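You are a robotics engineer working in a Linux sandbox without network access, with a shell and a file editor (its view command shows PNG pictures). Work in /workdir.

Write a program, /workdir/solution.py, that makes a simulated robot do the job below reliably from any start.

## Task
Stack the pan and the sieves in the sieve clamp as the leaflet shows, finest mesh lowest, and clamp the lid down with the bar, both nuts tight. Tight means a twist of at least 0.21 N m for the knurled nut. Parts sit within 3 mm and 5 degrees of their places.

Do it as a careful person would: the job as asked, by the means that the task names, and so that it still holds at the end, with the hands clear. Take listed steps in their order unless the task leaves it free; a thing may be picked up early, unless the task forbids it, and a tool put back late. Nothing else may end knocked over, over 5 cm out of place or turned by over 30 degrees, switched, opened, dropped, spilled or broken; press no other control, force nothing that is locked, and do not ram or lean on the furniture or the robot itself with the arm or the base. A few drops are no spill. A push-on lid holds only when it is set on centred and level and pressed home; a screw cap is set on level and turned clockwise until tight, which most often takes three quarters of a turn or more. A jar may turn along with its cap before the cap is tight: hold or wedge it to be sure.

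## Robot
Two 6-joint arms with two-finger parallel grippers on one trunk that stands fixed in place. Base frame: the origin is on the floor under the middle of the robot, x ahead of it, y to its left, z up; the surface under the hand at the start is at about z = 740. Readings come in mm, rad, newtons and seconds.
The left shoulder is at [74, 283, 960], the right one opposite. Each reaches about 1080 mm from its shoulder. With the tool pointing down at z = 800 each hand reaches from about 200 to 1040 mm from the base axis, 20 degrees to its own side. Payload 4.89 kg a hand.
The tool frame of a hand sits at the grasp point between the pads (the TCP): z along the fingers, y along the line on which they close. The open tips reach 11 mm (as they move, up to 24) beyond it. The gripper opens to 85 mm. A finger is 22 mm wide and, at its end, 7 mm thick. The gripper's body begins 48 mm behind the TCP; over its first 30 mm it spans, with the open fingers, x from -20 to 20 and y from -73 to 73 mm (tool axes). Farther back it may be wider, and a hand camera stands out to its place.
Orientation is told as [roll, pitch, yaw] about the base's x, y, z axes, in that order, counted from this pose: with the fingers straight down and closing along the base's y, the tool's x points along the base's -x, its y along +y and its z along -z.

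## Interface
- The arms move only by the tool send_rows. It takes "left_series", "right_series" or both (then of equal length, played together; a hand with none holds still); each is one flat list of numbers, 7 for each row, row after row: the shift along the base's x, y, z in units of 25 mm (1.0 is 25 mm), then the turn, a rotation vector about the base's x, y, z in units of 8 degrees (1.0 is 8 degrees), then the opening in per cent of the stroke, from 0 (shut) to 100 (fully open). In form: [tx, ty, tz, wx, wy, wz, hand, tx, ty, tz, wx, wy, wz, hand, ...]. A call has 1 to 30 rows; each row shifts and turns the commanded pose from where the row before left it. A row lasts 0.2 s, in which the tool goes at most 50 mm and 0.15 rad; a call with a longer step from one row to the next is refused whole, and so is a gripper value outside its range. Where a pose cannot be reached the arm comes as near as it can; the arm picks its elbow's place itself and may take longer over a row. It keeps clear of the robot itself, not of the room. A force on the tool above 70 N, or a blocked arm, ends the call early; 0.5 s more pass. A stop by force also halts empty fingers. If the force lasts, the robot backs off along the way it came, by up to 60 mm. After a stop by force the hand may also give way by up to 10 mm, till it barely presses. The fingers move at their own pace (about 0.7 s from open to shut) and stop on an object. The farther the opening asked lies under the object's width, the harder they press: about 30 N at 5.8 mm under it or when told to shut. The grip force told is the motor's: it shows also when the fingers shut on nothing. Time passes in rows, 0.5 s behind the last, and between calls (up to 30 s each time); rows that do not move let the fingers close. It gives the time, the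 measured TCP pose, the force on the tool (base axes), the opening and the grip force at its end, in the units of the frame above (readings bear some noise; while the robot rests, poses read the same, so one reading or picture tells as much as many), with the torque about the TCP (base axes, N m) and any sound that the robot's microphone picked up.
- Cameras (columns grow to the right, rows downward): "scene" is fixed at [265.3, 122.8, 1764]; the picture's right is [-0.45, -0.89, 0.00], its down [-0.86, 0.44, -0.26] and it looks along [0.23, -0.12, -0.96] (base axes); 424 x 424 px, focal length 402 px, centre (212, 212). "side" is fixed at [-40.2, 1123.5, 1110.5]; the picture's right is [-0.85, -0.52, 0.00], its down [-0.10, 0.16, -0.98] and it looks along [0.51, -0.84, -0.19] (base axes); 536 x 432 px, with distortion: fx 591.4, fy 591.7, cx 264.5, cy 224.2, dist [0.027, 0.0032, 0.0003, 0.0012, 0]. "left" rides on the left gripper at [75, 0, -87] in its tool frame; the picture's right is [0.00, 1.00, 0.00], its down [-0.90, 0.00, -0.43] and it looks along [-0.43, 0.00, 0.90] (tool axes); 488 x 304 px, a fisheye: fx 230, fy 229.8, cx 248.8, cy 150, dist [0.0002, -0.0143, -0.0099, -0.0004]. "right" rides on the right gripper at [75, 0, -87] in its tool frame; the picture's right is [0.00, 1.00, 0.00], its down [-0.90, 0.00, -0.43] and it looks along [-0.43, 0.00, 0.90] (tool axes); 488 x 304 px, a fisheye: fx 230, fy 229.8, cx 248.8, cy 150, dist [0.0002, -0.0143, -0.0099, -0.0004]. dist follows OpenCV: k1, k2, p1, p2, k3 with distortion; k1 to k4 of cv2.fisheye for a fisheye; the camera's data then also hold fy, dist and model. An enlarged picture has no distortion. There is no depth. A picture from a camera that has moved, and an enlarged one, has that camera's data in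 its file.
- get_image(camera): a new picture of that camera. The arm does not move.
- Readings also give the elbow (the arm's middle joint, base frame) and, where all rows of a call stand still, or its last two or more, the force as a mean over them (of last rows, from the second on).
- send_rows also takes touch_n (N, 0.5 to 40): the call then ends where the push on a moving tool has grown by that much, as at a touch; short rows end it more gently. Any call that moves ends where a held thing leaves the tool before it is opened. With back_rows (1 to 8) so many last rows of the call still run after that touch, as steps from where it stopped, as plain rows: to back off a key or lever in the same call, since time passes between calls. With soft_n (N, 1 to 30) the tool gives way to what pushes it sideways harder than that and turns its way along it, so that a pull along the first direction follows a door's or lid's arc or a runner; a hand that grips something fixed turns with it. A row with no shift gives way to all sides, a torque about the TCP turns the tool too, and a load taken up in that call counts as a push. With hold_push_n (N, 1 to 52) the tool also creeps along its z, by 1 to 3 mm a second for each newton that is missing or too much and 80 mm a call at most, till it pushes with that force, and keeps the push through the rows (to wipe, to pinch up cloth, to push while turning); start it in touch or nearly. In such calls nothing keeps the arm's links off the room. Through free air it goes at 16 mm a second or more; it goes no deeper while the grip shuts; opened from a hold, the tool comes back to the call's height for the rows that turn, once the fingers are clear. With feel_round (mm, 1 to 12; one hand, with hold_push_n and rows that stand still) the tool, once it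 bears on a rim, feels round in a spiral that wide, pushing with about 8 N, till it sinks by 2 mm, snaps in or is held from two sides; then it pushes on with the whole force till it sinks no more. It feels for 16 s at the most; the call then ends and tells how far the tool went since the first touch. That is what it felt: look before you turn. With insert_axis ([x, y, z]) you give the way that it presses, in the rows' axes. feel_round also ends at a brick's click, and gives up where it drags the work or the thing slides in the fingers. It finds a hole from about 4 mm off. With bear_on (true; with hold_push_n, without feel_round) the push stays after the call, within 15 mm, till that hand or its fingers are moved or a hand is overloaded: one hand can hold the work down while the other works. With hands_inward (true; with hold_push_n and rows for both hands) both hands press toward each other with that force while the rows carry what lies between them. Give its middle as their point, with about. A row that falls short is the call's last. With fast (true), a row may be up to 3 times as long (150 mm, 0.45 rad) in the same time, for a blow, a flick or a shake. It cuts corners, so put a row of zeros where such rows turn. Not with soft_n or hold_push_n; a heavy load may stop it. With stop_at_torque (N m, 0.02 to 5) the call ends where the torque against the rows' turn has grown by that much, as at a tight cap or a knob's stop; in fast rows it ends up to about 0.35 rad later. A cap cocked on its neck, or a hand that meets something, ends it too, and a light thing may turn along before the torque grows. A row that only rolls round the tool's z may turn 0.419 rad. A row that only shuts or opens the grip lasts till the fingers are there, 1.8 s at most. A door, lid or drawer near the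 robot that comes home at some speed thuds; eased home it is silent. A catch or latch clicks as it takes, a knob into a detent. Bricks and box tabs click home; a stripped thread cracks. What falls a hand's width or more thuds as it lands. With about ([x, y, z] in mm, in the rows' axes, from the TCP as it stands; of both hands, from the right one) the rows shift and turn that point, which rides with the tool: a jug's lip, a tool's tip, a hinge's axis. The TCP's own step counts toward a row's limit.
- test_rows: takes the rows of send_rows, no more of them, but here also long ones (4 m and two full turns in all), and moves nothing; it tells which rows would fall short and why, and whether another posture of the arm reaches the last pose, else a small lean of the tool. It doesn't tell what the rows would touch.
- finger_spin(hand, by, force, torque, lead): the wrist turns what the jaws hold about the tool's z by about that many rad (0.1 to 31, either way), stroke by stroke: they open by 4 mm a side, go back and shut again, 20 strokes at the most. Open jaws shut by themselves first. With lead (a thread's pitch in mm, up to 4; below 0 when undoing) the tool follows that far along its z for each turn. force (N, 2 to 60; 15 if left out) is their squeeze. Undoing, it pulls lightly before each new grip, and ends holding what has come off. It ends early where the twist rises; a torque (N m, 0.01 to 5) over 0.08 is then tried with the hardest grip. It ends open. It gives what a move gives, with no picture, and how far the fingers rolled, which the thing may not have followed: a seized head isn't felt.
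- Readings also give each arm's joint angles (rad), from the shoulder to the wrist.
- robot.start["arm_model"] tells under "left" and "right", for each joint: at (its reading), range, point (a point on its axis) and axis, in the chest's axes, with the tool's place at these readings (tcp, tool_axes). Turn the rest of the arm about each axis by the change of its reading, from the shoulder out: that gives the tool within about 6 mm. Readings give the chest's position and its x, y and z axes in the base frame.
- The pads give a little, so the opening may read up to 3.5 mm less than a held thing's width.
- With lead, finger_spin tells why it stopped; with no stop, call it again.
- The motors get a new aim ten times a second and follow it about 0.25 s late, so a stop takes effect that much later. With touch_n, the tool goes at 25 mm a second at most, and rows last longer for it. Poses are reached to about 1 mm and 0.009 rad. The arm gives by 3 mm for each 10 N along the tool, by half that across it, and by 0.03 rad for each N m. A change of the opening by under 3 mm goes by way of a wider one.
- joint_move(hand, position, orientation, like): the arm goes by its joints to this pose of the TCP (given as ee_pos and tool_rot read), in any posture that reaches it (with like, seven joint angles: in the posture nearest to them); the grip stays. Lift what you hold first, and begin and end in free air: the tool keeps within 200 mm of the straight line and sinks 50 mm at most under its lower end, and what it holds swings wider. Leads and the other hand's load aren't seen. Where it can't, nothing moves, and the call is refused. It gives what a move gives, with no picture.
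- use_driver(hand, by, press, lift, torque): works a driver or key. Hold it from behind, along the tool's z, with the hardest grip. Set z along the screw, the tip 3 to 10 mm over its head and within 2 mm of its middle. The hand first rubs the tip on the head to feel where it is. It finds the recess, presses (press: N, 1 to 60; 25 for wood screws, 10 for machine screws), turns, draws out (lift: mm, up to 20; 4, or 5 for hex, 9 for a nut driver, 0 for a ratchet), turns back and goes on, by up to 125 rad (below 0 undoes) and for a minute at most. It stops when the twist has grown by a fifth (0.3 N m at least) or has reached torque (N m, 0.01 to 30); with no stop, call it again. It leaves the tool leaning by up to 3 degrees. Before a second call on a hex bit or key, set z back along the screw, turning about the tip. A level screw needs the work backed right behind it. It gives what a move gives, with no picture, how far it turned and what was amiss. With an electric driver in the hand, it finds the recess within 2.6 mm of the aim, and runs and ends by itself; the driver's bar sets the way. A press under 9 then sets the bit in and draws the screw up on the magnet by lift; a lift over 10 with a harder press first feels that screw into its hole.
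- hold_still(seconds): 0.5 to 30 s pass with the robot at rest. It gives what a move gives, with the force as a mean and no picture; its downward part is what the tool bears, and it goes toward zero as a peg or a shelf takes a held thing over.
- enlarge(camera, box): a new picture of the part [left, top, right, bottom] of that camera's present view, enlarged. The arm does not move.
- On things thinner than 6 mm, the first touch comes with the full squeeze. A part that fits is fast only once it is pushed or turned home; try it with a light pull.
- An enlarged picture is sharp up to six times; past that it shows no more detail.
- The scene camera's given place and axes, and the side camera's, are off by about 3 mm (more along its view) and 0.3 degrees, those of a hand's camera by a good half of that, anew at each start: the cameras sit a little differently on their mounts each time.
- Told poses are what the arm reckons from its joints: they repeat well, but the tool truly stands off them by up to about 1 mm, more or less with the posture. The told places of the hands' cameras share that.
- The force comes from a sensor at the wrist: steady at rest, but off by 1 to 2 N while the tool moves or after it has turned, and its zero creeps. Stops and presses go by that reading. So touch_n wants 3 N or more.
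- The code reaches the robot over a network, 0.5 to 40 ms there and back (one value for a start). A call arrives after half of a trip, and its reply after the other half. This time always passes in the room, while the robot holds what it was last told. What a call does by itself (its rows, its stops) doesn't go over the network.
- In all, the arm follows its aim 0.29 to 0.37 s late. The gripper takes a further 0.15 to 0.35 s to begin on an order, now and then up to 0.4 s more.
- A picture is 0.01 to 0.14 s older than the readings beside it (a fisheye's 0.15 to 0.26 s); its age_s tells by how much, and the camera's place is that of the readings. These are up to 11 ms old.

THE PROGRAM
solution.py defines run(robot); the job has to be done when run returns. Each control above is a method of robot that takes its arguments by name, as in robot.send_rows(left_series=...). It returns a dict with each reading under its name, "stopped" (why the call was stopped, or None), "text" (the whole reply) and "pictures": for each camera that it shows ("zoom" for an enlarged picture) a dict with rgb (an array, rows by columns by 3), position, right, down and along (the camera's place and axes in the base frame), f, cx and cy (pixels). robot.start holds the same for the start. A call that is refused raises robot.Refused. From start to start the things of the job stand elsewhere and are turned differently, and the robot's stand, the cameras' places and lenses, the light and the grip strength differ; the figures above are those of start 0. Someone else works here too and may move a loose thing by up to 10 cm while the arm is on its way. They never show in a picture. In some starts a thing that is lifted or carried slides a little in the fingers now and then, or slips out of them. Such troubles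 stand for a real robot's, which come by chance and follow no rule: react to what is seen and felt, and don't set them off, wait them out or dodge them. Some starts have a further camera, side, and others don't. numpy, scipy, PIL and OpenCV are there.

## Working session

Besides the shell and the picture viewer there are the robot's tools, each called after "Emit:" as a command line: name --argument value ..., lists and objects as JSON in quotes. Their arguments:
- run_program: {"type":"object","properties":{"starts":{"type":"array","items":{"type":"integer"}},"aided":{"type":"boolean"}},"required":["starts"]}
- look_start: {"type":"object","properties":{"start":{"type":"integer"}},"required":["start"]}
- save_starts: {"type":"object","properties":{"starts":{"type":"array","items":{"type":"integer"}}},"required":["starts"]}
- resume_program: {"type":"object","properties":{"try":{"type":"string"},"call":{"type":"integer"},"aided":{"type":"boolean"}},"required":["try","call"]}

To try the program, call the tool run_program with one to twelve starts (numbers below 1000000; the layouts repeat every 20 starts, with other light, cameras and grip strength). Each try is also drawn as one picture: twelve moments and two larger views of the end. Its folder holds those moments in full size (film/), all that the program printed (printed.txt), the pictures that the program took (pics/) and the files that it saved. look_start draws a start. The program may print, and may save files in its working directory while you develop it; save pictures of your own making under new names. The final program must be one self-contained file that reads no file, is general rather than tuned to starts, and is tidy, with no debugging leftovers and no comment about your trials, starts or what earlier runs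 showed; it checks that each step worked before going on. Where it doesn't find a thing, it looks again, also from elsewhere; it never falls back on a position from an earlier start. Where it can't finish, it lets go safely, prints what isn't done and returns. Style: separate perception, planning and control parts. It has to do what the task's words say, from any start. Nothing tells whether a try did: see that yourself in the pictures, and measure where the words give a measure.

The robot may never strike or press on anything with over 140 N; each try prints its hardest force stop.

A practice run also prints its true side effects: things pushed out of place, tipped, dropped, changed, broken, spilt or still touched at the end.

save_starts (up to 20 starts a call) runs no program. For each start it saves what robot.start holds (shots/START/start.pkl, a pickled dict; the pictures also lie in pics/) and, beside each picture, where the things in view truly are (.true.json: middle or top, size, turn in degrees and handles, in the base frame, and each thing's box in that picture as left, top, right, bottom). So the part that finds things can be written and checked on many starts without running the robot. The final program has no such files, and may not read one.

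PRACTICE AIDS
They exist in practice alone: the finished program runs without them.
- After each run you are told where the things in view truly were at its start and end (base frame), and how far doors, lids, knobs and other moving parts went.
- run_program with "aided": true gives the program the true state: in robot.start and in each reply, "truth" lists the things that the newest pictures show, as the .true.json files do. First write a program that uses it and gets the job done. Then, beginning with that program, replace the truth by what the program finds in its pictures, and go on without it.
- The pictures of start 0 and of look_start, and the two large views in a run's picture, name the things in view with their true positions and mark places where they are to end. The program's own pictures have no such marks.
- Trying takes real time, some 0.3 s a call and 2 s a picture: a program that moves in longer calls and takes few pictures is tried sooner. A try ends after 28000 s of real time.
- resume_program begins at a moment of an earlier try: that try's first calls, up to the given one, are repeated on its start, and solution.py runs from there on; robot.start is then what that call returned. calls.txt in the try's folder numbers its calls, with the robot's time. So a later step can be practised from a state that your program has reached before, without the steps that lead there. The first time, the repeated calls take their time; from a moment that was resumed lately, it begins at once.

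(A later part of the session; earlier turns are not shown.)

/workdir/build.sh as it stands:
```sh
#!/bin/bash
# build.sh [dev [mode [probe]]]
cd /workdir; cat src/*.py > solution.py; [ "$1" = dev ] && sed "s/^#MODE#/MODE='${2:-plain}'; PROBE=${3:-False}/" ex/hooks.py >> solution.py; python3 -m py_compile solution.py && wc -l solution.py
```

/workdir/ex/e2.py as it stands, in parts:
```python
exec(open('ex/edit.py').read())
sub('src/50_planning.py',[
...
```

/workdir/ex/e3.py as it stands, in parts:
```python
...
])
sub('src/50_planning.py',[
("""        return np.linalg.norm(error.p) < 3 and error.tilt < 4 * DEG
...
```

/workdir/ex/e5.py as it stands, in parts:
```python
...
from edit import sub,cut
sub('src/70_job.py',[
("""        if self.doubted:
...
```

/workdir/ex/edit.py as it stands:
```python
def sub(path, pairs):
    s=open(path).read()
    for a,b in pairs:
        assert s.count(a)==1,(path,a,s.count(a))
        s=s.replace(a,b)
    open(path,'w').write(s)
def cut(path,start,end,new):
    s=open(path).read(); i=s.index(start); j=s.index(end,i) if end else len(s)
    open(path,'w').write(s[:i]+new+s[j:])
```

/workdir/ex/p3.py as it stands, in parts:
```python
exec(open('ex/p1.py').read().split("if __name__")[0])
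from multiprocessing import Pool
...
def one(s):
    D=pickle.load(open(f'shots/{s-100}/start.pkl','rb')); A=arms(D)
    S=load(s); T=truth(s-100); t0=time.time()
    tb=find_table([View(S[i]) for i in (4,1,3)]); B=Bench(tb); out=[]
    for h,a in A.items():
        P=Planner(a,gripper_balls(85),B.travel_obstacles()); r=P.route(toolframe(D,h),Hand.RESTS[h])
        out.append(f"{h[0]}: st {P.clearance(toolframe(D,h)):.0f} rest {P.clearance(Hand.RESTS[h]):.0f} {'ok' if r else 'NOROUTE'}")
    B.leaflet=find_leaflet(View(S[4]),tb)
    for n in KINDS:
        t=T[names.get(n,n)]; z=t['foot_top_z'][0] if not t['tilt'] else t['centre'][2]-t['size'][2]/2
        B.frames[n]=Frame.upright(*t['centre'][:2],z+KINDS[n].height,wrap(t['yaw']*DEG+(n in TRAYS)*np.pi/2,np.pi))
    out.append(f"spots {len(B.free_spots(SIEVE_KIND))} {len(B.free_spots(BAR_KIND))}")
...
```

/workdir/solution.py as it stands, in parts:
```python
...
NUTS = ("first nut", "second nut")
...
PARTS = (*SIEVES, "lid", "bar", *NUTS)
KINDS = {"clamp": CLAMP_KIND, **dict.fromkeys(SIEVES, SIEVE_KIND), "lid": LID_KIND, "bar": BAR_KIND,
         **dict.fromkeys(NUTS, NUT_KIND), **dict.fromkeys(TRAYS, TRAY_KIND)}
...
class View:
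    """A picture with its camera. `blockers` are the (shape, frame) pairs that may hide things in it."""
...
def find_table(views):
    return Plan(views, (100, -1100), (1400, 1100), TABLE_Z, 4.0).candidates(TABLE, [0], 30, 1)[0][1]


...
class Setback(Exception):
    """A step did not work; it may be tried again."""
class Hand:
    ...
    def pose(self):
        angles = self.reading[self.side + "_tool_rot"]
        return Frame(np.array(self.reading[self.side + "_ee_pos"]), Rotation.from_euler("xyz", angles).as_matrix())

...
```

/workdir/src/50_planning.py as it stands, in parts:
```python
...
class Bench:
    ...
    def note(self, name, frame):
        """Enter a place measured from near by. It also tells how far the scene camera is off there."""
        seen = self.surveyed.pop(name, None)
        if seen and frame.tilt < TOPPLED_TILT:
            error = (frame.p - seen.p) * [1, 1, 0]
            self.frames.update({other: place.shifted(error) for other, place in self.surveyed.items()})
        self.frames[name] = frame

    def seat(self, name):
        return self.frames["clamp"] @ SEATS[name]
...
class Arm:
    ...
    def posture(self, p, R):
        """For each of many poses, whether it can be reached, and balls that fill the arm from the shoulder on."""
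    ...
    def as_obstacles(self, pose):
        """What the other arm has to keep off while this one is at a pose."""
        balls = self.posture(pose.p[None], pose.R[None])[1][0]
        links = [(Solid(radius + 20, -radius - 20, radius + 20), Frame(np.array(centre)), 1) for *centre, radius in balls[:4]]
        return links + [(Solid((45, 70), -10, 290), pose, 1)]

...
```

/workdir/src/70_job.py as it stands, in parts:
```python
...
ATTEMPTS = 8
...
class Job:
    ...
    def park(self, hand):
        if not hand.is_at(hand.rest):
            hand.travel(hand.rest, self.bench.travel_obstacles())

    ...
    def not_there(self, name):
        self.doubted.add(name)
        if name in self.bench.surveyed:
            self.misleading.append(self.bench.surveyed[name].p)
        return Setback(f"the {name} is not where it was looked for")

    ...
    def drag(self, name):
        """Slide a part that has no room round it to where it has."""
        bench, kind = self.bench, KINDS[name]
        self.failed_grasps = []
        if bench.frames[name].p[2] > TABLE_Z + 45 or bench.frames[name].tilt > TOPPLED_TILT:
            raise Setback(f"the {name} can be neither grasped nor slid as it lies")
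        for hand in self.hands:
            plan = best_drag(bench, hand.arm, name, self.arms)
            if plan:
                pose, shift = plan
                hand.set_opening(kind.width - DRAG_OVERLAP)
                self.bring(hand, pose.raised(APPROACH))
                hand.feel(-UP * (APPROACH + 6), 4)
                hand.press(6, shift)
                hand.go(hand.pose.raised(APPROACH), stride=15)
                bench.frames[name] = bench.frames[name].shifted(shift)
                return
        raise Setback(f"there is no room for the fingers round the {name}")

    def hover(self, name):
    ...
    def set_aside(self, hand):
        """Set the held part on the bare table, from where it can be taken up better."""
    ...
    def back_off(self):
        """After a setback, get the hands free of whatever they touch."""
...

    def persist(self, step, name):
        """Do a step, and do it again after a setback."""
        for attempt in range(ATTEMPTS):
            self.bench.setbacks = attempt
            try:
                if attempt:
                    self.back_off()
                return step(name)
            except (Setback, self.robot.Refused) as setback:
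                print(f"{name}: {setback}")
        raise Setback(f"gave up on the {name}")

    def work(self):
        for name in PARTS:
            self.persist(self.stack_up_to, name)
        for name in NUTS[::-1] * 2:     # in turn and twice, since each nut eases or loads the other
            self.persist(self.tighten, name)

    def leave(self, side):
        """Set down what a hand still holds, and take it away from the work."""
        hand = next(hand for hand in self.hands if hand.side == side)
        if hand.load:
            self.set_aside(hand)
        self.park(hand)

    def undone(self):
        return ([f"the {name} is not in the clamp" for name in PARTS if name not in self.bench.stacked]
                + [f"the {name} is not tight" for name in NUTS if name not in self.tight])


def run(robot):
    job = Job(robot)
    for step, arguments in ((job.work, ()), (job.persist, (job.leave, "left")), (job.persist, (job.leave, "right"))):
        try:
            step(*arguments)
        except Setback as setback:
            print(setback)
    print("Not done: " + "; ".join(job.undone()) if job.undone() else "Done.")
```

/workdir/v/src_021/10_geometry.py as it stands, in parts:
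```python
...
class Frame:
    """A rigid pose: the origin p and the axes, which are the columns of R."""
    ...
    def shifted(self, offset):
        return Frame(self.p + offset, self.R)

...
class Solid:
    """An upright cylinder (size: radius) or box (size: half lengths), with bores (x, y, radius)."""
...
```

```bash
cd /workdir && for r in 016_start121 018_start140 018_start146 019_start104; do echo == $r; grep -B5 -A9 "left the fingers" runs/$r/printed.txt | cut -c1-190 | head -16; done; ls runs/018_start146
```

```text
== 016_start121
survey real 556
    go 3 r [ 249.4 -286.7  899.2] yaw 90 tilt 0.2 F[-7.7, -3.6, 0.2] w 30.1 t 427.6   err [-0.6 -0.7 -0.8]
  fit#78 find_leaflet<survey LEAFLET p[927.3 -86.3 742.4] d[ 6.3 17.7  0.4] tilt 60.0 yaw -0.1 sup 0.96/308 0.4s
  known {'clamp': [536.0, -156.0], 'first ': [748.0, -389.0], 'second': [746.0, 160.0]} missing []
insert right real 576
bar: the bar left the fingers
back_off real 585
    open 40 r [ 356.9 -253.4  949.3] yaw 23 tilt 5.2 F[-1.7, -0.6, -0.9] w 40.0 t 441.3  
    go 1 r [ 356.9 -253.2  974.6] yaw 23 tilt 5.2 F[-1.5, -0.1, 0.4] w 40.0 t 443.4   err [0.  0.2 0.3]
install bar real 587
survey real 587
    go 3 r [ 250.6 -286.   899.8] yaw 90 tilt 0.3 F[-8.0, -3.3, 1.8] w 40.0 t 447.7   err [ 0.6  0.  -0.2]
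  fit#79 find_leaflet<survey LEAFLET p[927.3 -86.2 742.4] d[ 6.3 17.8  0.4] tilt 60.0 yaw -0.2 sup 0.97/308 0.4s
  known {'clamp': [536.0, -156.0], 'bar': [353.0, -242.0], 'first ': [749.0, -389.0], 'second': [746.0, 160.0]} missing []
pick bar real 606
--
== 018_start140
    open 0 r [ 624.3 -302.8  770.3] yaw -50 tilt 0.2 F[0.8, -0.2, 0.3] w 29.9 t 429.3  
    go 1 r [ 624.7 -302.8  814.9] yaw -50 tilt 0.2 F[0.3, -0.5, -1.3] w 29.9 t 431.5   err [ 0.4  0.  -0.4]
  fit#79 measure_hold<g NUT p[  0.5  -0.1 -10.6] d[ 0.5 -0.1 -0.4] tilt 0.8 yaw 50.0 sup 0.99/90 0.2s
  hold [  0.5  -0.1 -10.6] tilt 0.0 yaw 50.0
insert right real 645
first nut: the first nut left the fingers
back_off real 648
    go 1 r [585.7 -55.3 982.4] yaw -5 tilt 0.6 F[0.5, -2.5, 0.0] w 0.0 t 436.6   err [ 0.7 -1.7 -1.1]
install first nut real 650
survey real 650
    go 3 r [ 250.  -285.3  900.7] yaw 90 tilt 0.2 F[-0.3, -4.4, 1.4] w 0.0 t 441.5   err [0.  0.7 0.7]
  fit#80 find_leaflet<survey LEAFLET p[874.9  94.2 742.3] d[ 5.9 42.2  0.3] tilt 60.0 yaw 2.3 sup 0.95/312 0.6s
  known {'clamp': [544.0, 63.0], 'first n': [620.0, -235.0], 'second ': [657.0, 311.0], 'first t': [662.0, -205.0]} missing []
pick first nut real 666
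    go 3 l [ 566.4 -189.9  859.2] yaw -41 tilt 0.2 F[-2.1, -1.3, -1.5] w 39.4 t 457.8   err [-0.8  0.1  0.2]
== 018_start146
    go 3 r [ 880.6 -285.3  819.4] yaw 0 tilt 7.1 F[-0.1, 1.7, -0.5] w 40.4 t 413.0   err [ 0.3 -0.2  0. ]
  fit#78 refit<hover NUT p[ 874.1 -283.8  757.4] d[ 0.2  0.5 -0.9] tilt 15.6 yaw 0.3 sup 1.00/126 0.4s
    go 1 r [ 877.8 -283.7  808.9] yaw 0 tilt 5.8 F[-0.5, 1.5, -0.7] w 40.4 t 414.9   err [-0.1  0.5  0.3]
    feel r [ 874.7 -284.4  773.7] yaw 0 tilt 5.8 F[0.2, 0.2, 0.2] w 40.4 t 417.4  
    open 0 r [ 874.7 -284.3  773.8] yaw 0 tilt 5.8 F[0.3, 0.6, 0.5] w 30.0 t 418.6  
first nut: the first nut left the fingers
back_off real 625
    go 1 r [ 874.1 -284.3  842.7] yaw 0 tilt 5.8 F[0.0, -0.2, 0.0] w 0.0 t 422.6   err [-0.2 -0.1 -0.5]
install first nut real 626
survey real 626
    go 3 r [ 249.9 -285.8  900.8] yaw 90 tilt 0.1 F[1.4, -3.0, 1.3] w 0.0 t 428.1   err [-0.1  0.2  0.8]
  fit#79 find_leaflet<survey LEAFLET p[874.   46.1 742.1] d[ 5.  -1.9  0.1] tilt 60.0 yaw 0.1 sup 0.85/338 0.5s
  known {'clamp': [689.0, 62.0], 'first n': [893.0, -238.0], 'second ': [695.0, -229.0], 'first t': [696.0, 319.0]} missing []
pick first nut real 648
    go 3 r [ 823.4 -242.2  858.9] yaw 3 tilt 0.3 F[0.2, 0.2, 0.0] w 0.0 t 443.0   err [ 0.5 -0.2 -0.1]
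== 019_start104
    go 1 l [427.  188.7 808.2] yaw 10 tilt 44.9 F[-0.1, -0.2, -1.0] w 26.4 t 259.0   err [-1.5  0.2 -2.9]
  fit#23 measure_hold<g NUT p[  5.   -0.  -34.2] d[ 1.  -0.  -7.2] tilt 130.4 yaw -170.0 sup 1.00/120 0.2s
  hold [  5.   -0.  -34.2] tilt 130.4 yaw -170.0
set_aside left real 241
    go 3 l [385.9 172.6 822.9] yaw 31 tilt 40.3 F[0.9, 0.5, -0.4] w 26.4 t 264.2   err [-0.7 -0.2  0.1]
TOPPLE FAILED the second nut left the fingers
back_off real 247
    open 29.6 l [386.2 173.  778.7] yaw 31 tilt 40.3 F[0.0, 0.5, 0.1] w 29.9 t 269.4  
    go 1 l [386.5 173.1 802.3] yaw 31 tilt 40.3 F[-0.4, -0.3, 0.1] w 29.9 t 271.4   err [ 0.3  0.1 -1.4]
left: the left arm has no free way
back_off real 249
    go 1 l [385.9 172.9 827.5] yaw 31 tilt 40.3 F[0.0, -0.1, 0.0] w 29.9 t 273.5   err [-0.6 -0.2  0.2]
    go 3 l [263.  316.5 868.8] yaw 3 tilt 0.2 F[-1.0, 0.1, -0.3] w 29.9 t 277.4   err [  13.  -183.5  -31.2]
    go 3 l [263.  316.5 868.8] yaw 3 tilt 0.2 F[-0.8, 0.1, -0.2] w 29.9 t 278.6   err [  13.  -183.5  -31.2]
    go 3 l [263.  316.5 868.8] yaw 3 tilt 0.2 F[-0.7, 0.1, -0.6] w 29.9 t 279.9   err [  13.  -183.5  -31.2]
calls.txt
film
film.png
log.pkl
pics
printed.txt
solution.py
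```

```bash
cd /workdir && python3 - <<'E'
exec(open('ex/edit.py').read())
s=open('src/10_geometry.py').read()
doc='''"""Stack the pan, the sieves and the lid in the sieve clamp, and clamp them down with the bar and both nuts.

Perception fits edge models of the things to the pictures: the scene camera's to find them, a hand
camera's to measure them before each grasp, in the hand and over their seats. Planning chooses grasps
and ways that keep clear of all that is known. Control moves the arms, checks each step by sight or
by feel, and repeats it after a setback.
"""

'''
open('src/10_geometry.py','w').write(doc+s)
sub('src/50_planning.py',[('''        self.frames[name] = frame

    def seat(''','''        self.frames = {other: place for other, place in self.frames.items()     # no thing is known by two names
                       if KINDS[other] is not KINDS[name] or np.linalg.norm(place.p - frame.p) > 18}
        self.frames[name] = frame

    def seat('''),
('''            self.frames.update({other: place.shifted(error) for other, place in self.surveyed.items()})
''','''            self.frames.update({other: place.shifted(error) for other, place in self.surveyed.items()
                                if other in self.frames})
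'''),
('''        balls = self.posture(pose.p[None], pose.R[None])[1][0]
        links = [(Solid(radius + 20, -radius - 20, radius + 20), Frame(np.array(centre)), 1) for *centre, radius in balls[:4]]
''','''        upper_arm = self.posture(pose.p[None], pose.R[None])[1][0, :4] + [0, 0, 0, 20]
        links = [(Solid(radius, -radius, radius), Frame(np.array(centre)), 1) for *centre, radius in upper_arm]
''')])
sub('src/70_job.py',[('''            raise Setback(f"the {name} can be neither grasped nor slid as it lies")
''','''            self.doubted.add(name)
            raise Setback(f"the {name} can be neither grasped nor slid as it lies")
'''),
('''        raise Setback(f"there is no room for the fingers round the {name}")
''','''        self.doubted.add(name)
        raise Setback(f"there is no room for the fingers round the {name}")
''')])
cut('src/70_job.py',"    def persist(self, step, name):",None,'''    def persist(self, step, name):
        """Do a step, and do it again after a setback. Returns whether it worked in the end."""
        for attempt in range(ATTEMPTS):
            self.bench.setbacks = attempt
            try:
                if attempt:
                    self.back_off()
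                step(name)
                return True
            except (Setback, self.robot.Refused) as setback:
                print(f"{name}: {setback}")
        return False

    def work(self):
        """Go through the steps in their order, as far as they succeed."""
        steps = [(self.stack_up_to, name) for name in PARTS]
        steps += [(self.tighten, name) for name in NUTS[::-1] * 2]   # twice, since each nut eases the other
        for step, name in steps:
            if not self.persist(step, name):
                return

    def leave(self, side):
        """Set down what a hand still holds, and take it away from the work."""
        hand = next(hand for hand in self.hands if hand.side == side)
        if hand.load:
            self.set_aside(hand)
        self.park(hand)

    def undone(self):
        return ([f"the {name} is not in the clamp" for name in PARTS if name not in self.bench.stacked]
                + [f"the {name} is not tight" for name in NUTS if name not in self.tight])


def run(robot):
    job = Job(robot)
    try:
        job.work()
    finally:
        for hand in job.hands:
            job.persist(job.leave, hand.side)
        print("Not done: " + "; ".join(job.undone()) if job.undone() else "Done.")
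''')
for f in ('ex/d1.py','ex/p1.py','ex/p2.py','ex/p3.py','ex/s2.py'):
    t=open(f).read().replace("find_table([View(S[i]) for i in (4,1,3)])","find_table(View(S[4]),[View(S[i]) for i in (1,3)])"); open(f,'w').write(t)
E
./build.sh; awk 'length>120{print FILENAME":"FNR": "length}' src/*.py; python3 -m pyflakes solution.py 2>&1 | head; cat ex/p2.py; cat truth.py; cat shots/161/pics/*scene*.true.json | head -c 2500
```

```text
1750 solution.py
python3.13: No module named pyflakes
exec(open('ex/p1.py').read().split("if __name__")[0])
from multiprocessing import Pool
cv2.setNumThreads(1)
D=pickle.load(open('shots/6/start.pkl','rb')); A=arms(D)
def one(s):
    S=load(s); T=truth(s-100); t0=time.time()
    tb=find_table(View(S[4]),[View(S[i]) for i in (1,3)]); B=Bench(tb); B.leaflet=find_leaflet(View(S[4]),tb)
    for n in KINDS:
        t=T[names.get(n,n)]; z=t['foot_top_z'][0] if not t['tilt'] else t['centre'][2]-t['size'][2]/2
        B.frames[n]=Frame.upright(*t['centre'][:2],z+KINDS[n].height,wrap(t['yaw']*DEG+(n in TRAYS)*np.pi/2,np.pi))
    out=[]
    for n in PARTS:
        r=[g for a in A.values() if (g:=best_grasp(B,a,n))]
        if r:
            m,h=max(r,key=lambda g:g[0]); out.append(f'{m:.0f}'+('s' if abs(h.p[2]-grasp_holds(KINDS[n])[0].p[2])>1 else '')+('L' if h.tilt>.05 else ''))
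        else: out.append('---')
        B.frames.pop(n); B.stacked.append(n)
    return f'{s} '+' '.join(f'{o:>5}' for o in out)+' t %.1f'%(time.time()-t0)
print('\n'.join(Pool(2).map(one,range(100,120))))
import json,glob,pickle
def truth(s):
    out={}
    for f in sorted(glob.glob(f'shots/{s}/pics/*.true.json')):
        for t in json.load(open(f))['things']:
            n=t['name']
            if n=='knurled nut':
                n='nut1' if ('nut1' not in out or out['nut1']['centre']==t['centre']) else 'nut2'
            out.setdefault(n,t)
    return out
if __name__=='__main__':
  for s in range(20):
    T=truth(s); d=pickle.load(open(f'shots/{s}/start.pkl','rb'))
    print(s,' | '.join(f"{n.replace('sieve','').replace('clamp','c').strip()[:6]} {int(t['centre'][0])},{int(t['centre'][1])},{int(t['centre'][2])}"+(f" y{t['yaw']:.0f}" if 'clamp' in n or 'tray' in n else '')+(f" T{t['tilt']}" if t['tilt'] else '') for n,t in T.items()))
    print('    L',d['left_ee_pos'],d['left_tool_rot'],'R',d['right_ee_pos'],d['right_tool_rot'],'chest',d['chest position'],d['chest axes'][0],list(d['pictures']))
{"time_s": 0.0, "things": [{"name": "sieve clamp", "centre": [536.0, -152.0, 843.0], "size": [170.0, 116.0, 206.0], "yaw": -30.0, "tilt": 0, "foot_top_z": [740.0, 946.0], "box": [176, 170, 214, 233]}, {"name": "sieve pan", "centre": [741.0, -110.0, 754.0], "size": [76.0, 76.0, 28.0], "yaw": -18.0, "tilt": 0, "foot_top_z": [740.0, 768.0], "box": [226, 243, 251, 268]}, {"name": "purple sieve", "centre": [862.0, -60.0, 754.0], "size": [76.0, 76.0, 28.0], "yaw": 168.0, "tilt": 0, "foot_top_z": [740.0, 768.0], "box": [260, 269, 285, 295]}, {"name": "blue sieve", "centre": [545.0, 264.0, 756.0], "size": [76.0, 76.0, 28.0], "yaw": 66.0, "tilt": 4, "foot_top_z": [739.0, 774.0], "box":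 [295, 134, 320, 159]}, {"name": "green sieve", "centre": [749.0, -328.0, 758.0], "size": [76.0, 76.0, 28.0], "yaw": -117.0, "tilt": 0, "foot_top_z": [744.0, 772.0], "box": [166, 280, 192, 306]}, {"name": "yellow sieve", "centre": [669.0, 135.0, 758.0], "size": [76.0, 76.0, 28.0], "yaw": 179.0, "tilt": 0, "foot_top_z": [744.0, 772.0], "box": [281, 185, 307, 210]}, {"name": "orange sieve", "centre": [819.0, 147.0, 758.0], "size": [76.0, 76.0, 28.0], "yaw": 32.0, "tilt": 0, "foot_top_z": [744.0, 772.0], "box": [309, 224, 335, 249]}, {"name": "red sieve", "centre": [517.0, 104.0, 754.0], "size": [76.0, 76.0, 28.0], "yaw": -159.0, "tilt": 0, "foot_top_z": [740.0, 768.0], "box": [249, 151, 273, 175]}, {"name": "sieve lid", "centre": [624.0, -4.0, 757.0], "size": [76.0, 76.0, 34.0], "yaw": -177.0, "tilt": 0, "foot_top_z": [740.0, 774.0], "box": [237, 196, 261, 219]}, {"name": "clamp bar", "centre": [838.0, -521.0, 753.0], "size": [152.0, 30.0, 12.0], "yaw": 10.0, "tilt": 14, "foot_top_z": [740.0, 765.0], "box": [118, 328, 156, 376]}, {"name": "knurled nut", "centre": [841.0, -365.0, 752.0], "size": [30.0, 30.0, 17.0], "yaw": 177.0, "tilt": 0, "foot_top_z": [744.0, 761.0], "box": [178, 321, 188, 332]}, {"name": "knurled nut", "centre": [921.0, -453.0, 751.0], "size": [30.0, 30.0, 17.0], "yaw": 58.0, "tilt": 17, "foot_top_z": [736.0, 765.0], "box": [165, 360, 175, 371]}, {"name": "sieve clamp tray", "centre": [745.0, -380.0, 746.0], "size": [245.0, 330.0, 13.0], "yaw": -90.0, "tilt": 0, "foot_top_z": [740.0, 753.0], "box": [125, 236, 223, 368]}, {"name": "sieve tray", "centre": [745.0, 170.0, 745.0], "size": [245.0, 330.0, 11.0], "yaw": -90.0, "tilt": 0, "foot_top_z": [740.0, 751.0], "box": [257, 154, 374, 277]}]}
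```

Emit:
run_program --starts '[201,202,203,204,205,206]'

```text
start 201: the program ran to its end; ended at 1234 s after 377 calls; force stops 0; side effects: none; picture: runs/026_start201/film.png
truly, at the start (base frame, mm): sieve clamp middle [536.0, -152.0, 843.0], turned -31.0 degrees; sieve pan middle [741.0, -110.0, 754.0], turned -18.0 degrees; purple sieve middle [862.0, -61.0, 754.0], turned 168.0 degrees; blue sieve middle [545.0, 264.0, 756.0], turned 66.0 degrees; green sieve middle [749.0, -328.0, 758.0], turned -117.0 degrees; yellow sieve middle [669.0, 135.0, 758.0], turned 179.0 degrees; orange sieve middle [819.0, 147.0, 758.0], turned 32.0 degrees; red sieve middle [517.0, 103.0, 754.0], turned -159.0 degrees; sieve lid middle [624.0, -4.0, 757.0], turned -177.0 degrees; clamp bar middle [838.0, -521.0, 753.0], turned 10.0 degrees; knurled nut middle [841.0, -365.0, 752.0], turned 177.0 degrees; knurled nut middle [921.0, -453.0, 751.0], turned 58.0 degrees; sieve tray middle [745.0, 170.0, 745.0], turned -90.0 degrees; sieve clamp tray middle [745.0, -380.0, 746.0], turned -90.0 degrees
truly, at the end (base frame, mm): sieve clamp middle [536.0, -152.0, 843.0], turned -31.0 degrees; sieve pan middle [536.0, -152.0, 772.0], turned -30.0 degrees; purple sieve middle [536.0, -152.0, 794.0], turned 150.0 degrees; blue sieve middle [536.0, -152.0, 816.0], turned 148.0 degrees; green sieve middle [536.0, -153.0, 838.0], turned -31.0 degrees; yellow sieve middle [536.0, -152.0, 860.0], turned 150.0 degrees; orange sieve middle [536.0, -153.0, 882.0], turned -32.0 degrees; red sieve middle [535.0, -153.0, 904.0], turned 149.0 degrees; sieve lid middle [535.0, -153.0, 929.0], turned 153.0 degrees; clamp bar middle [536.0, -152.0, 927.0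], turned -30.0 degrees; knurled nut middle [482.0, -120.0, 941.0], turned 126.0 degrees; knurled nut middle [589.0, -183.0, 941.0], turned 75.0 degrees
second nut: the second nut is not tight on the bar
Done.

start 202: the program ran to its end; ended at 1069 s after 326 calls; force stops 0; side effects: none; picture: runs/026_start202/film.png
truly, at the start (base frame, mm): sieve clamp middle [775.0, -101.0, 843.0], turned 109.0 degrees; sieve pan middle [518.0, -319.0, 754.0], turned 71.0 degrees; purple sieve middle [760.0, 229.0, 758.0], turned -176.0 degrees; blue sieve middle [637.0, 226.0, 758.0], turned -90.0 degrees; green sieve middle [853.0, -324.0, 758.0], turned -90.0 degrees; yellow sieve middle [555.0, -70.0, 754.0], turned -54.0 degrees; orange sieve middle [1030.0, 231.0, 754.0], turned -84.0 degrees; red sieve middle [741.0, 124.0, 758.0], turned 4.0 degrees; sieve lid middle [447.0, 65.0, 757.0], turned 76.0 degrees; clamp bar middle [732.0, -237.0, 746.0], turned 2.0 degrees; knurled nut middle [679.0, -336.0, 752.0], turned 40.0 degrees; knurled nut middle [870.0, -407.0, 752.0], turned 74.0 degrees; sieve clamp tray middle [745.0, -380.0, 746.0], turned -90.0 degrees; sieve tray middle [745.0, 170.0, 745.0], turned -90.0 degrees; sieve stack leaflet middle [1032.0, -118.0, 873.0], turned -90.0 degrees
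truly, at the end (base frame, mm): sieve clamp middle [776.0, -101.0, 843.0], turned 109.0 degrees; sieve pan middle [776.0, -102.0, 772.0], turned 108.0 degrees; purple sieve middle [776.0, -102.0, 794.0], turned 110.0 degrees; blue sieve middle [776.0, -101.0, 816.0], turned -71.0 degrees; green sieve middle [776.0, -101.0, 838.0], turned -70.0 degrees; yellow sieve middle [775.0, -101.0, 860.0], turned -70.0 degrees; orange sieve middle [775.0, -101.0, 882.0], turned -72.0 degrees; red sieve middle [775.0, -102.0, 904.0], turned -71.0 degrees; sieve lid middle [775.0, -101.0, 929.0], turned 49.0 degrees; clamp bar middle [776.0, -101.0, 927.0], turned -71.0 degrees; knurled nut middle [795.0, -160.0, 941.0], turned 72.0 degrees; knurled nut middle [756.0, -42.0, 941.0], turned 20.0 degrees
Done.

start 203: the program ran to its end; ended at 947 s after 286 calls; force stops 0; side effects: none; picture: runs/026_start203/film.png
truly, at the start (base frame, mm): sieve clamp middle [704.0, 49.0, 843.0], turned -164.0 degrees; sieve pan middle [697.0, -255.0, 758.0], turned 73.0 degrees; purple sieve middle [438.0, 180.0, 754.0], turned -126.0 degrees; blue sieve middle [587.0, 326.0, 758.0], turned -90.0 degrees; green sieve middle [447.0, -217.0, 754.0], turned -69.0 degrees; yellow sieve middle [655.0, 217.0, 758.0], turned 144.0 degrees; orange sieve middle [803.0, 326.0, 758.0], turned -90.0 degrees; red sieve middle [514.0, 24.0, 754.0], turned 21.0 degrees; sieve lid middle [695.0, 326.0, 761.0], turned -90.0 degrees; clamp bar middle [561.0, -380.0, 755.0], turned -1.0 degrees; knurled nut middle [544.0, -146.0, 750.0], turned -147.0 degrees; knurled nut middle [653.0, -120.0, 748.0], turned 27.0 degrees; sieve clamp tray middle [695.0, -280.0, 746.0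], turned -90.0 degrees; sieve tray middle [695.0, 270.0, 745.0], turned -90.0 degrees; sieve stack leaflet middle [975.0, 1.0, 873.0], turned -91.0 degrees
truly, at the end (base frame, mm): sieve clamp middle [704.0, 49.0, 843.0], turned -164.0 degrees; sieve pan middle [704.0, 49.0, 772.0], turned 15.0 degrees; purple sieve middle [704.0, 48.0, 794.0], turned -164.0 degrees; blue sieve middle [704.0, 49.0, 816.0], turned -166.0 degrees; green sieve middle [704.0, 48.0, 838.0], turned 15.0 degrees; yellow sieve middle [704.0, 48.0, 860.0], turned -164.0 degrees; orange sieve middle [703.0, 48.0, 882.0], turned -165.0 degrees; red sieve middle [703.0, 49.0, 904.0], turned 14.0 degrees; sieve lid middle [703.0, 49.0, 929.0], turned -119.0 degrees; clamp bar middle [704.0, 49.0, 927.0], turned 16.0 degrees; knurled nut middle [644.0, 32.0, 941.0], turned 72.0 degrees; knurled nut middle [763.0, 65.0, 941.0], turned -1.0 degrees
Done.

start 204: the program ran to its end; ended at 939 s after 289 calls; force stops 0; side effects: none; picture: runs/026_start204/film.png
truly, at the start (base frame, mm): sieve clamp middle [598.0, 104.0, 843.0], turned 170.0 degrees; sieve pan middle [604.0, -198.0, 758.0], turned -152.0 degrees; purple sieve middle [760.0, 86.0, 754.0], turned -1.0 degrees; blue sieve middle [530.0, 300.0, 758.0], turned 15.0 degrees; green sieve middle [738.0, -149.0, 758.0], turned -85.0 degrees; yellow sieve middle [645.0, 264.0, 758.0], turned -90.0 degrees; orange sieve middle [753.0, 376.0, 758.0], turned -90.0 degrees; red sieve middle [408.0, 66.0, 754.0], turned -83.0 degrees; sieve lid middle [645.0, 376.0, 761.0], turned -90.0 degrees; clamp bar middle [817.0, -275.0, 755.0], turned -42.0 degrees; knurled nut middle [561.0, -286.0, 752.0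], turned -74.0 degrees; knurled nut middle [635.0, -30.0, 748.0], turned 142.0 degrees; sieve clamp tray middle [635.0, -214.0, 746.0], turned -85.0 degrees; sieve tray middle [645.0, 320.0, 745.0], turned -90.0 degrees; sieve stack leaflet middle [925.0, 45.0, 873.0], turned -90.0 degrees
truly, at the end (base frame, mm): sieve clamp middle [597.0, 104.0, 843.0], turned 170.0 degrees; sieve pan middle [597.0, 104.0, 772.0], turned 171.0 degrees; purple sieve middle [597.0, 104.0, 794.0], turned -9.0 degrees; blue sieve middle [598.0, 104.0, 816.0], turned -8.0 degrees; green sieve middle [598.0, 104.0, 838.0], turned -9.0 degrees; yellow sieve middle [597.0, 104.0, 860.0], turned 169.0 degrees; orange sieve middle [597.0, 105.0, 882.0], turned 169.0 degrees; red sieve middle [597.0, 105.0, 904.0], turned -9.0 degrees; sieve lid middle [598.0, 104.0, 929.0], turned -99.0 degrees; clamp bar middle [596.0, 104.0, 927.0], turned -10.0 degrees; knurled nut middle [536.0, 115.0, 941.0], turned -113.0 degrees; knurled nut middle [659.0, 94.0, 941.0], turned 135.0 degrees; sieve clamp tray middle [635.0, -214.0, 746.0], turned -85.0 degrees
Done.

start 205: the program ran to its end; ended at 967 s after 303 calls; force stops 0; side effects: none; picture: runs/026_start205/film.png
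truly, at the start (base frame, mm): sieve clamp middle [781.0, -70.0, 843.0], turned -9.0 degrees; sieve pan middle [614.0, -67.0, 754.0], turned -62.0 degrees; purple sieve middle [816.0, 97.0, 754.0], turned 156.0 degrees; blue sieve middle [686.0, 356.0, 758.0], turned 171.0 degrees; green sieve middle [841.0, -295.0, 758.0], turned -134.0 degrees; yellow sieve middle [656.0, 222.0, 758.0], turned 16.0 degrees; orange sieve middle [873.0, 375.0, 758.0], turned -52.0 degrees; red sieve middle [529.0, 63.0, 754.0], turned 47.0 degrees; sieve lid middle [492.0, 194.0, 757.0], turned 10.0 degrees; clamp bar middle [912.0, -404.0, 756.0], turned -160.0 degrees; knurled nut middle [678.0, -352.0, 752.0], turned 123.0 degrees; knurled nut middle [683.0, -408.0, 752.0], turned -8.0 degrees; sieve tray middle [746.0, 306.0, 745.0], turned -90.0 degrees; sieve clamp tray middle [731.0, -324.0, 746.0], turned -83.0 degrees
truly, at the end (base frame, mm): sieve clamp middle [781.0, -70.0, 843.0], turned -9.0 degrees; sieve pan middle [781.0, -70.0, 772.0], turned -8.0 degrees; purple sieve middle [782.0, -70.0, 794.0], turned 171.0 degrees; blue sieve middle [782.0, -70.0, 816.0], turned 171.0 degrees; green sieve middle [781.0, -70.0, 838.0], turned 170.0 degrees; yellow sieve middle [781.0, -71.0, 860.0], turned -8.0 degrees; orange sieve middle [780.0, -71.0, 882.0], turned -9.0 degrees; red sieve middle [781.0, -70.0, 904.0], turned -9.0 degrees; sieve lid middle [781.0, -70.0, 929.0], turned 1.0 degrees; clamp bar middle [782.0, -71.0, 927.0], turned 171.0 degrees; knurled nut middle [843.0, -80.0, 941.0], turned 177.0 degrees; knurled nut middle [720.0, -61.0, 941.0], turned -45.0 degrees
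orange sieve: the orange sieve is not where it was looked for
Done.

start 206: the program ran to its end; ended at 1153 s after 369 calls; force stops 0; side effects: none; picture: runs/026_start206/film.png
truly, at the start (base frame, mm): sieve clamp middle [690.0, 62.0, 843.0], turned -90.0 degrees; sieve pan middle [695.0, -174.0, 758.0], turned -90.0 degrees; purple sieve middle [823.0, 65.0, 754.0], turned -92.0 degrees; blue sieve middle [587.0, 376.0, 758.0], turned -90.0 degrees; green sieve middle [696.0, -274.0, 758.0], turned 94.0 degrees; yellow sieve middle [696.0, 265.0, 758.0], turned -90.0 degrees; orange sieve middle [803.0, 378.0, 758.0], turned -90.0 degrees; red sieve middle [378.0, 194.0, 754.0], turned 102.0 degrees; sieve lid middle [695.0, 377.0, 761.0], turned -90.0 degrees; clamp bar middle [540.0, 39.0, 746.0], turned -134.0 degrees; knurled nut middle [811.0, -363.0, 750.0], turned -157.0 degrees; knurled nut middle [871.0, -284.0, 751.0], turned 61.0 degrees; sieve tray middle [696.0, 321.0, 745.0], turned -90.0 degrees; sieve clamp tray middle [695.0, -230.0, 746.0], turned -90.0 degrees
truly, at the end (base frame, mm): sieve clamp middle [690.0, 61.0, 843.0], turned -90.0 degrees; sieve pan middle [690.0, 62.0, 772.0], turned -91.0 degrees; purple sieve middle [690.0, 61.0, 794.0], turned -90.0 degrees; blue sieve middle [690.0, 61.0, 816.0], turned -91.0 degrees; green sieve middle [689.0, 62.0, 838.0], turned 90.0 degrees; yellow sieve middle [690.0, 62.0, 860.0], turned -90.0 degrees; orange sieve middle [690.0, 61.0, 882.0], turned -89.0 degrees; red sieve middle [690.0, 62.0, 904.0], turned 91.0 degrees; sieve lid middle [689.0, 61.0, 929.0], turned -134.0 degrees; clamp bar middle [690.0, 62.0, 927.0], turned 90.0 degrees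; knurled nut middle [689.0, 123.0, 941.0], turned -97.0 degrees; knurled nut middle [690.0, -1.0, 941.0], turned 113.0 degrees
purple sieve: no grasp of the purple sieve was found
purple sieve: no grasp of the purple sieve was found
bar: the fingers did not close on the bar
bar: the fingers did not close on the bar
bar: the fingers did not close on the bar
Done.
```

```bash
cd /workdir && cp -r src v/src_026; ls runs/026_start206 runs/026_start206/pics | head -30; ls runs/026_start206/pics | wc -l; sed -n 1,20p runs/026_start206/calls.txt | cut -c1-200
```

```text
runs/026_start206:
calls.txt
film
film.png
pics
printed.txt
solution.py

runs/026_start206/pics:
000_left.json
000_left.png
000_right.json
000_right.png
000_scene.json
000_scene.png
000_side.json
000_side.png
001_zoom.json
001_zoom.png
002_zoom.json
002_zoom.png
007_scene.json
007_scene.png
008_zoom.json
008_zoom.png
009_zoom.json
009_zoom.png
010_zoom.json
010_zoom.png
011_zoom.json
224
1 0.1 s enlarge
2 0.3 s enlarge
3 6.0 s send_rows
4 11.9 s send_rows
5 11.9 s get_image
6 12.4 s enlarge
7 12.4 s enlarge
8 12.4 s enlarge
9 12.5 s enlarge
10 12.5 s enlarge
11 12.5 s enlarge
12 12.6 s enlarge
13 12.6 s enlarge
14 12.7 s enlarge
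15 31.9 s send_rows
16 31.9 s enlarge
17 39.3 s send_rows
18 39.3 s enlarge
19 41.2 s send_rows
20 43.9 s send_rows
```

View /workdir/runs/026_start206/film.png

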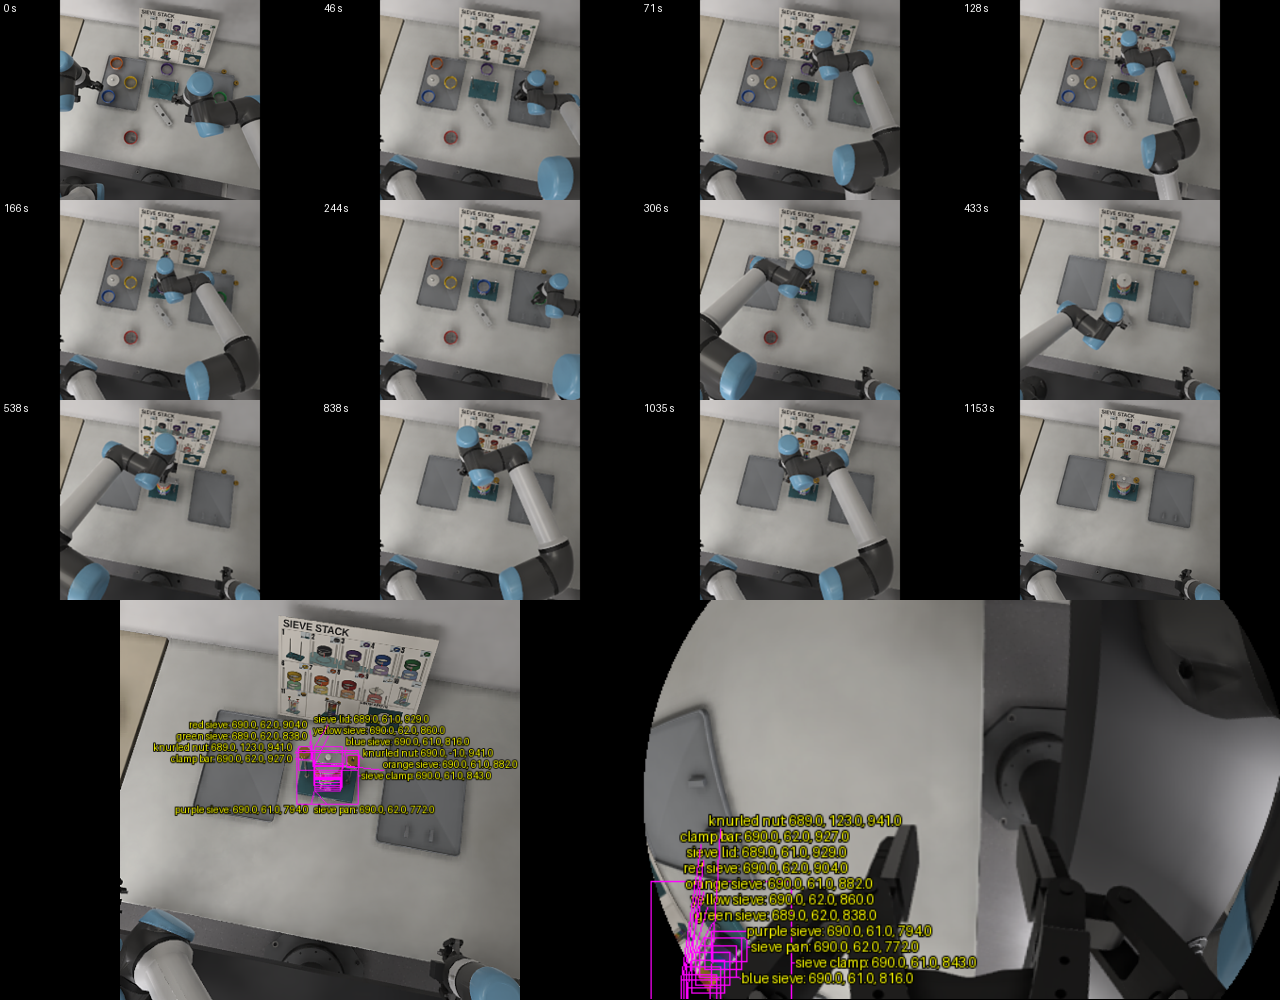

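```bash
cd /workdir && python3 - <<'E'
exec(open('ex/edit.py').read())
print(open('ex/hooks.py').read().count('persist'))
E
./build.sh dev plain
```

```text
3
1896 solution.py
```

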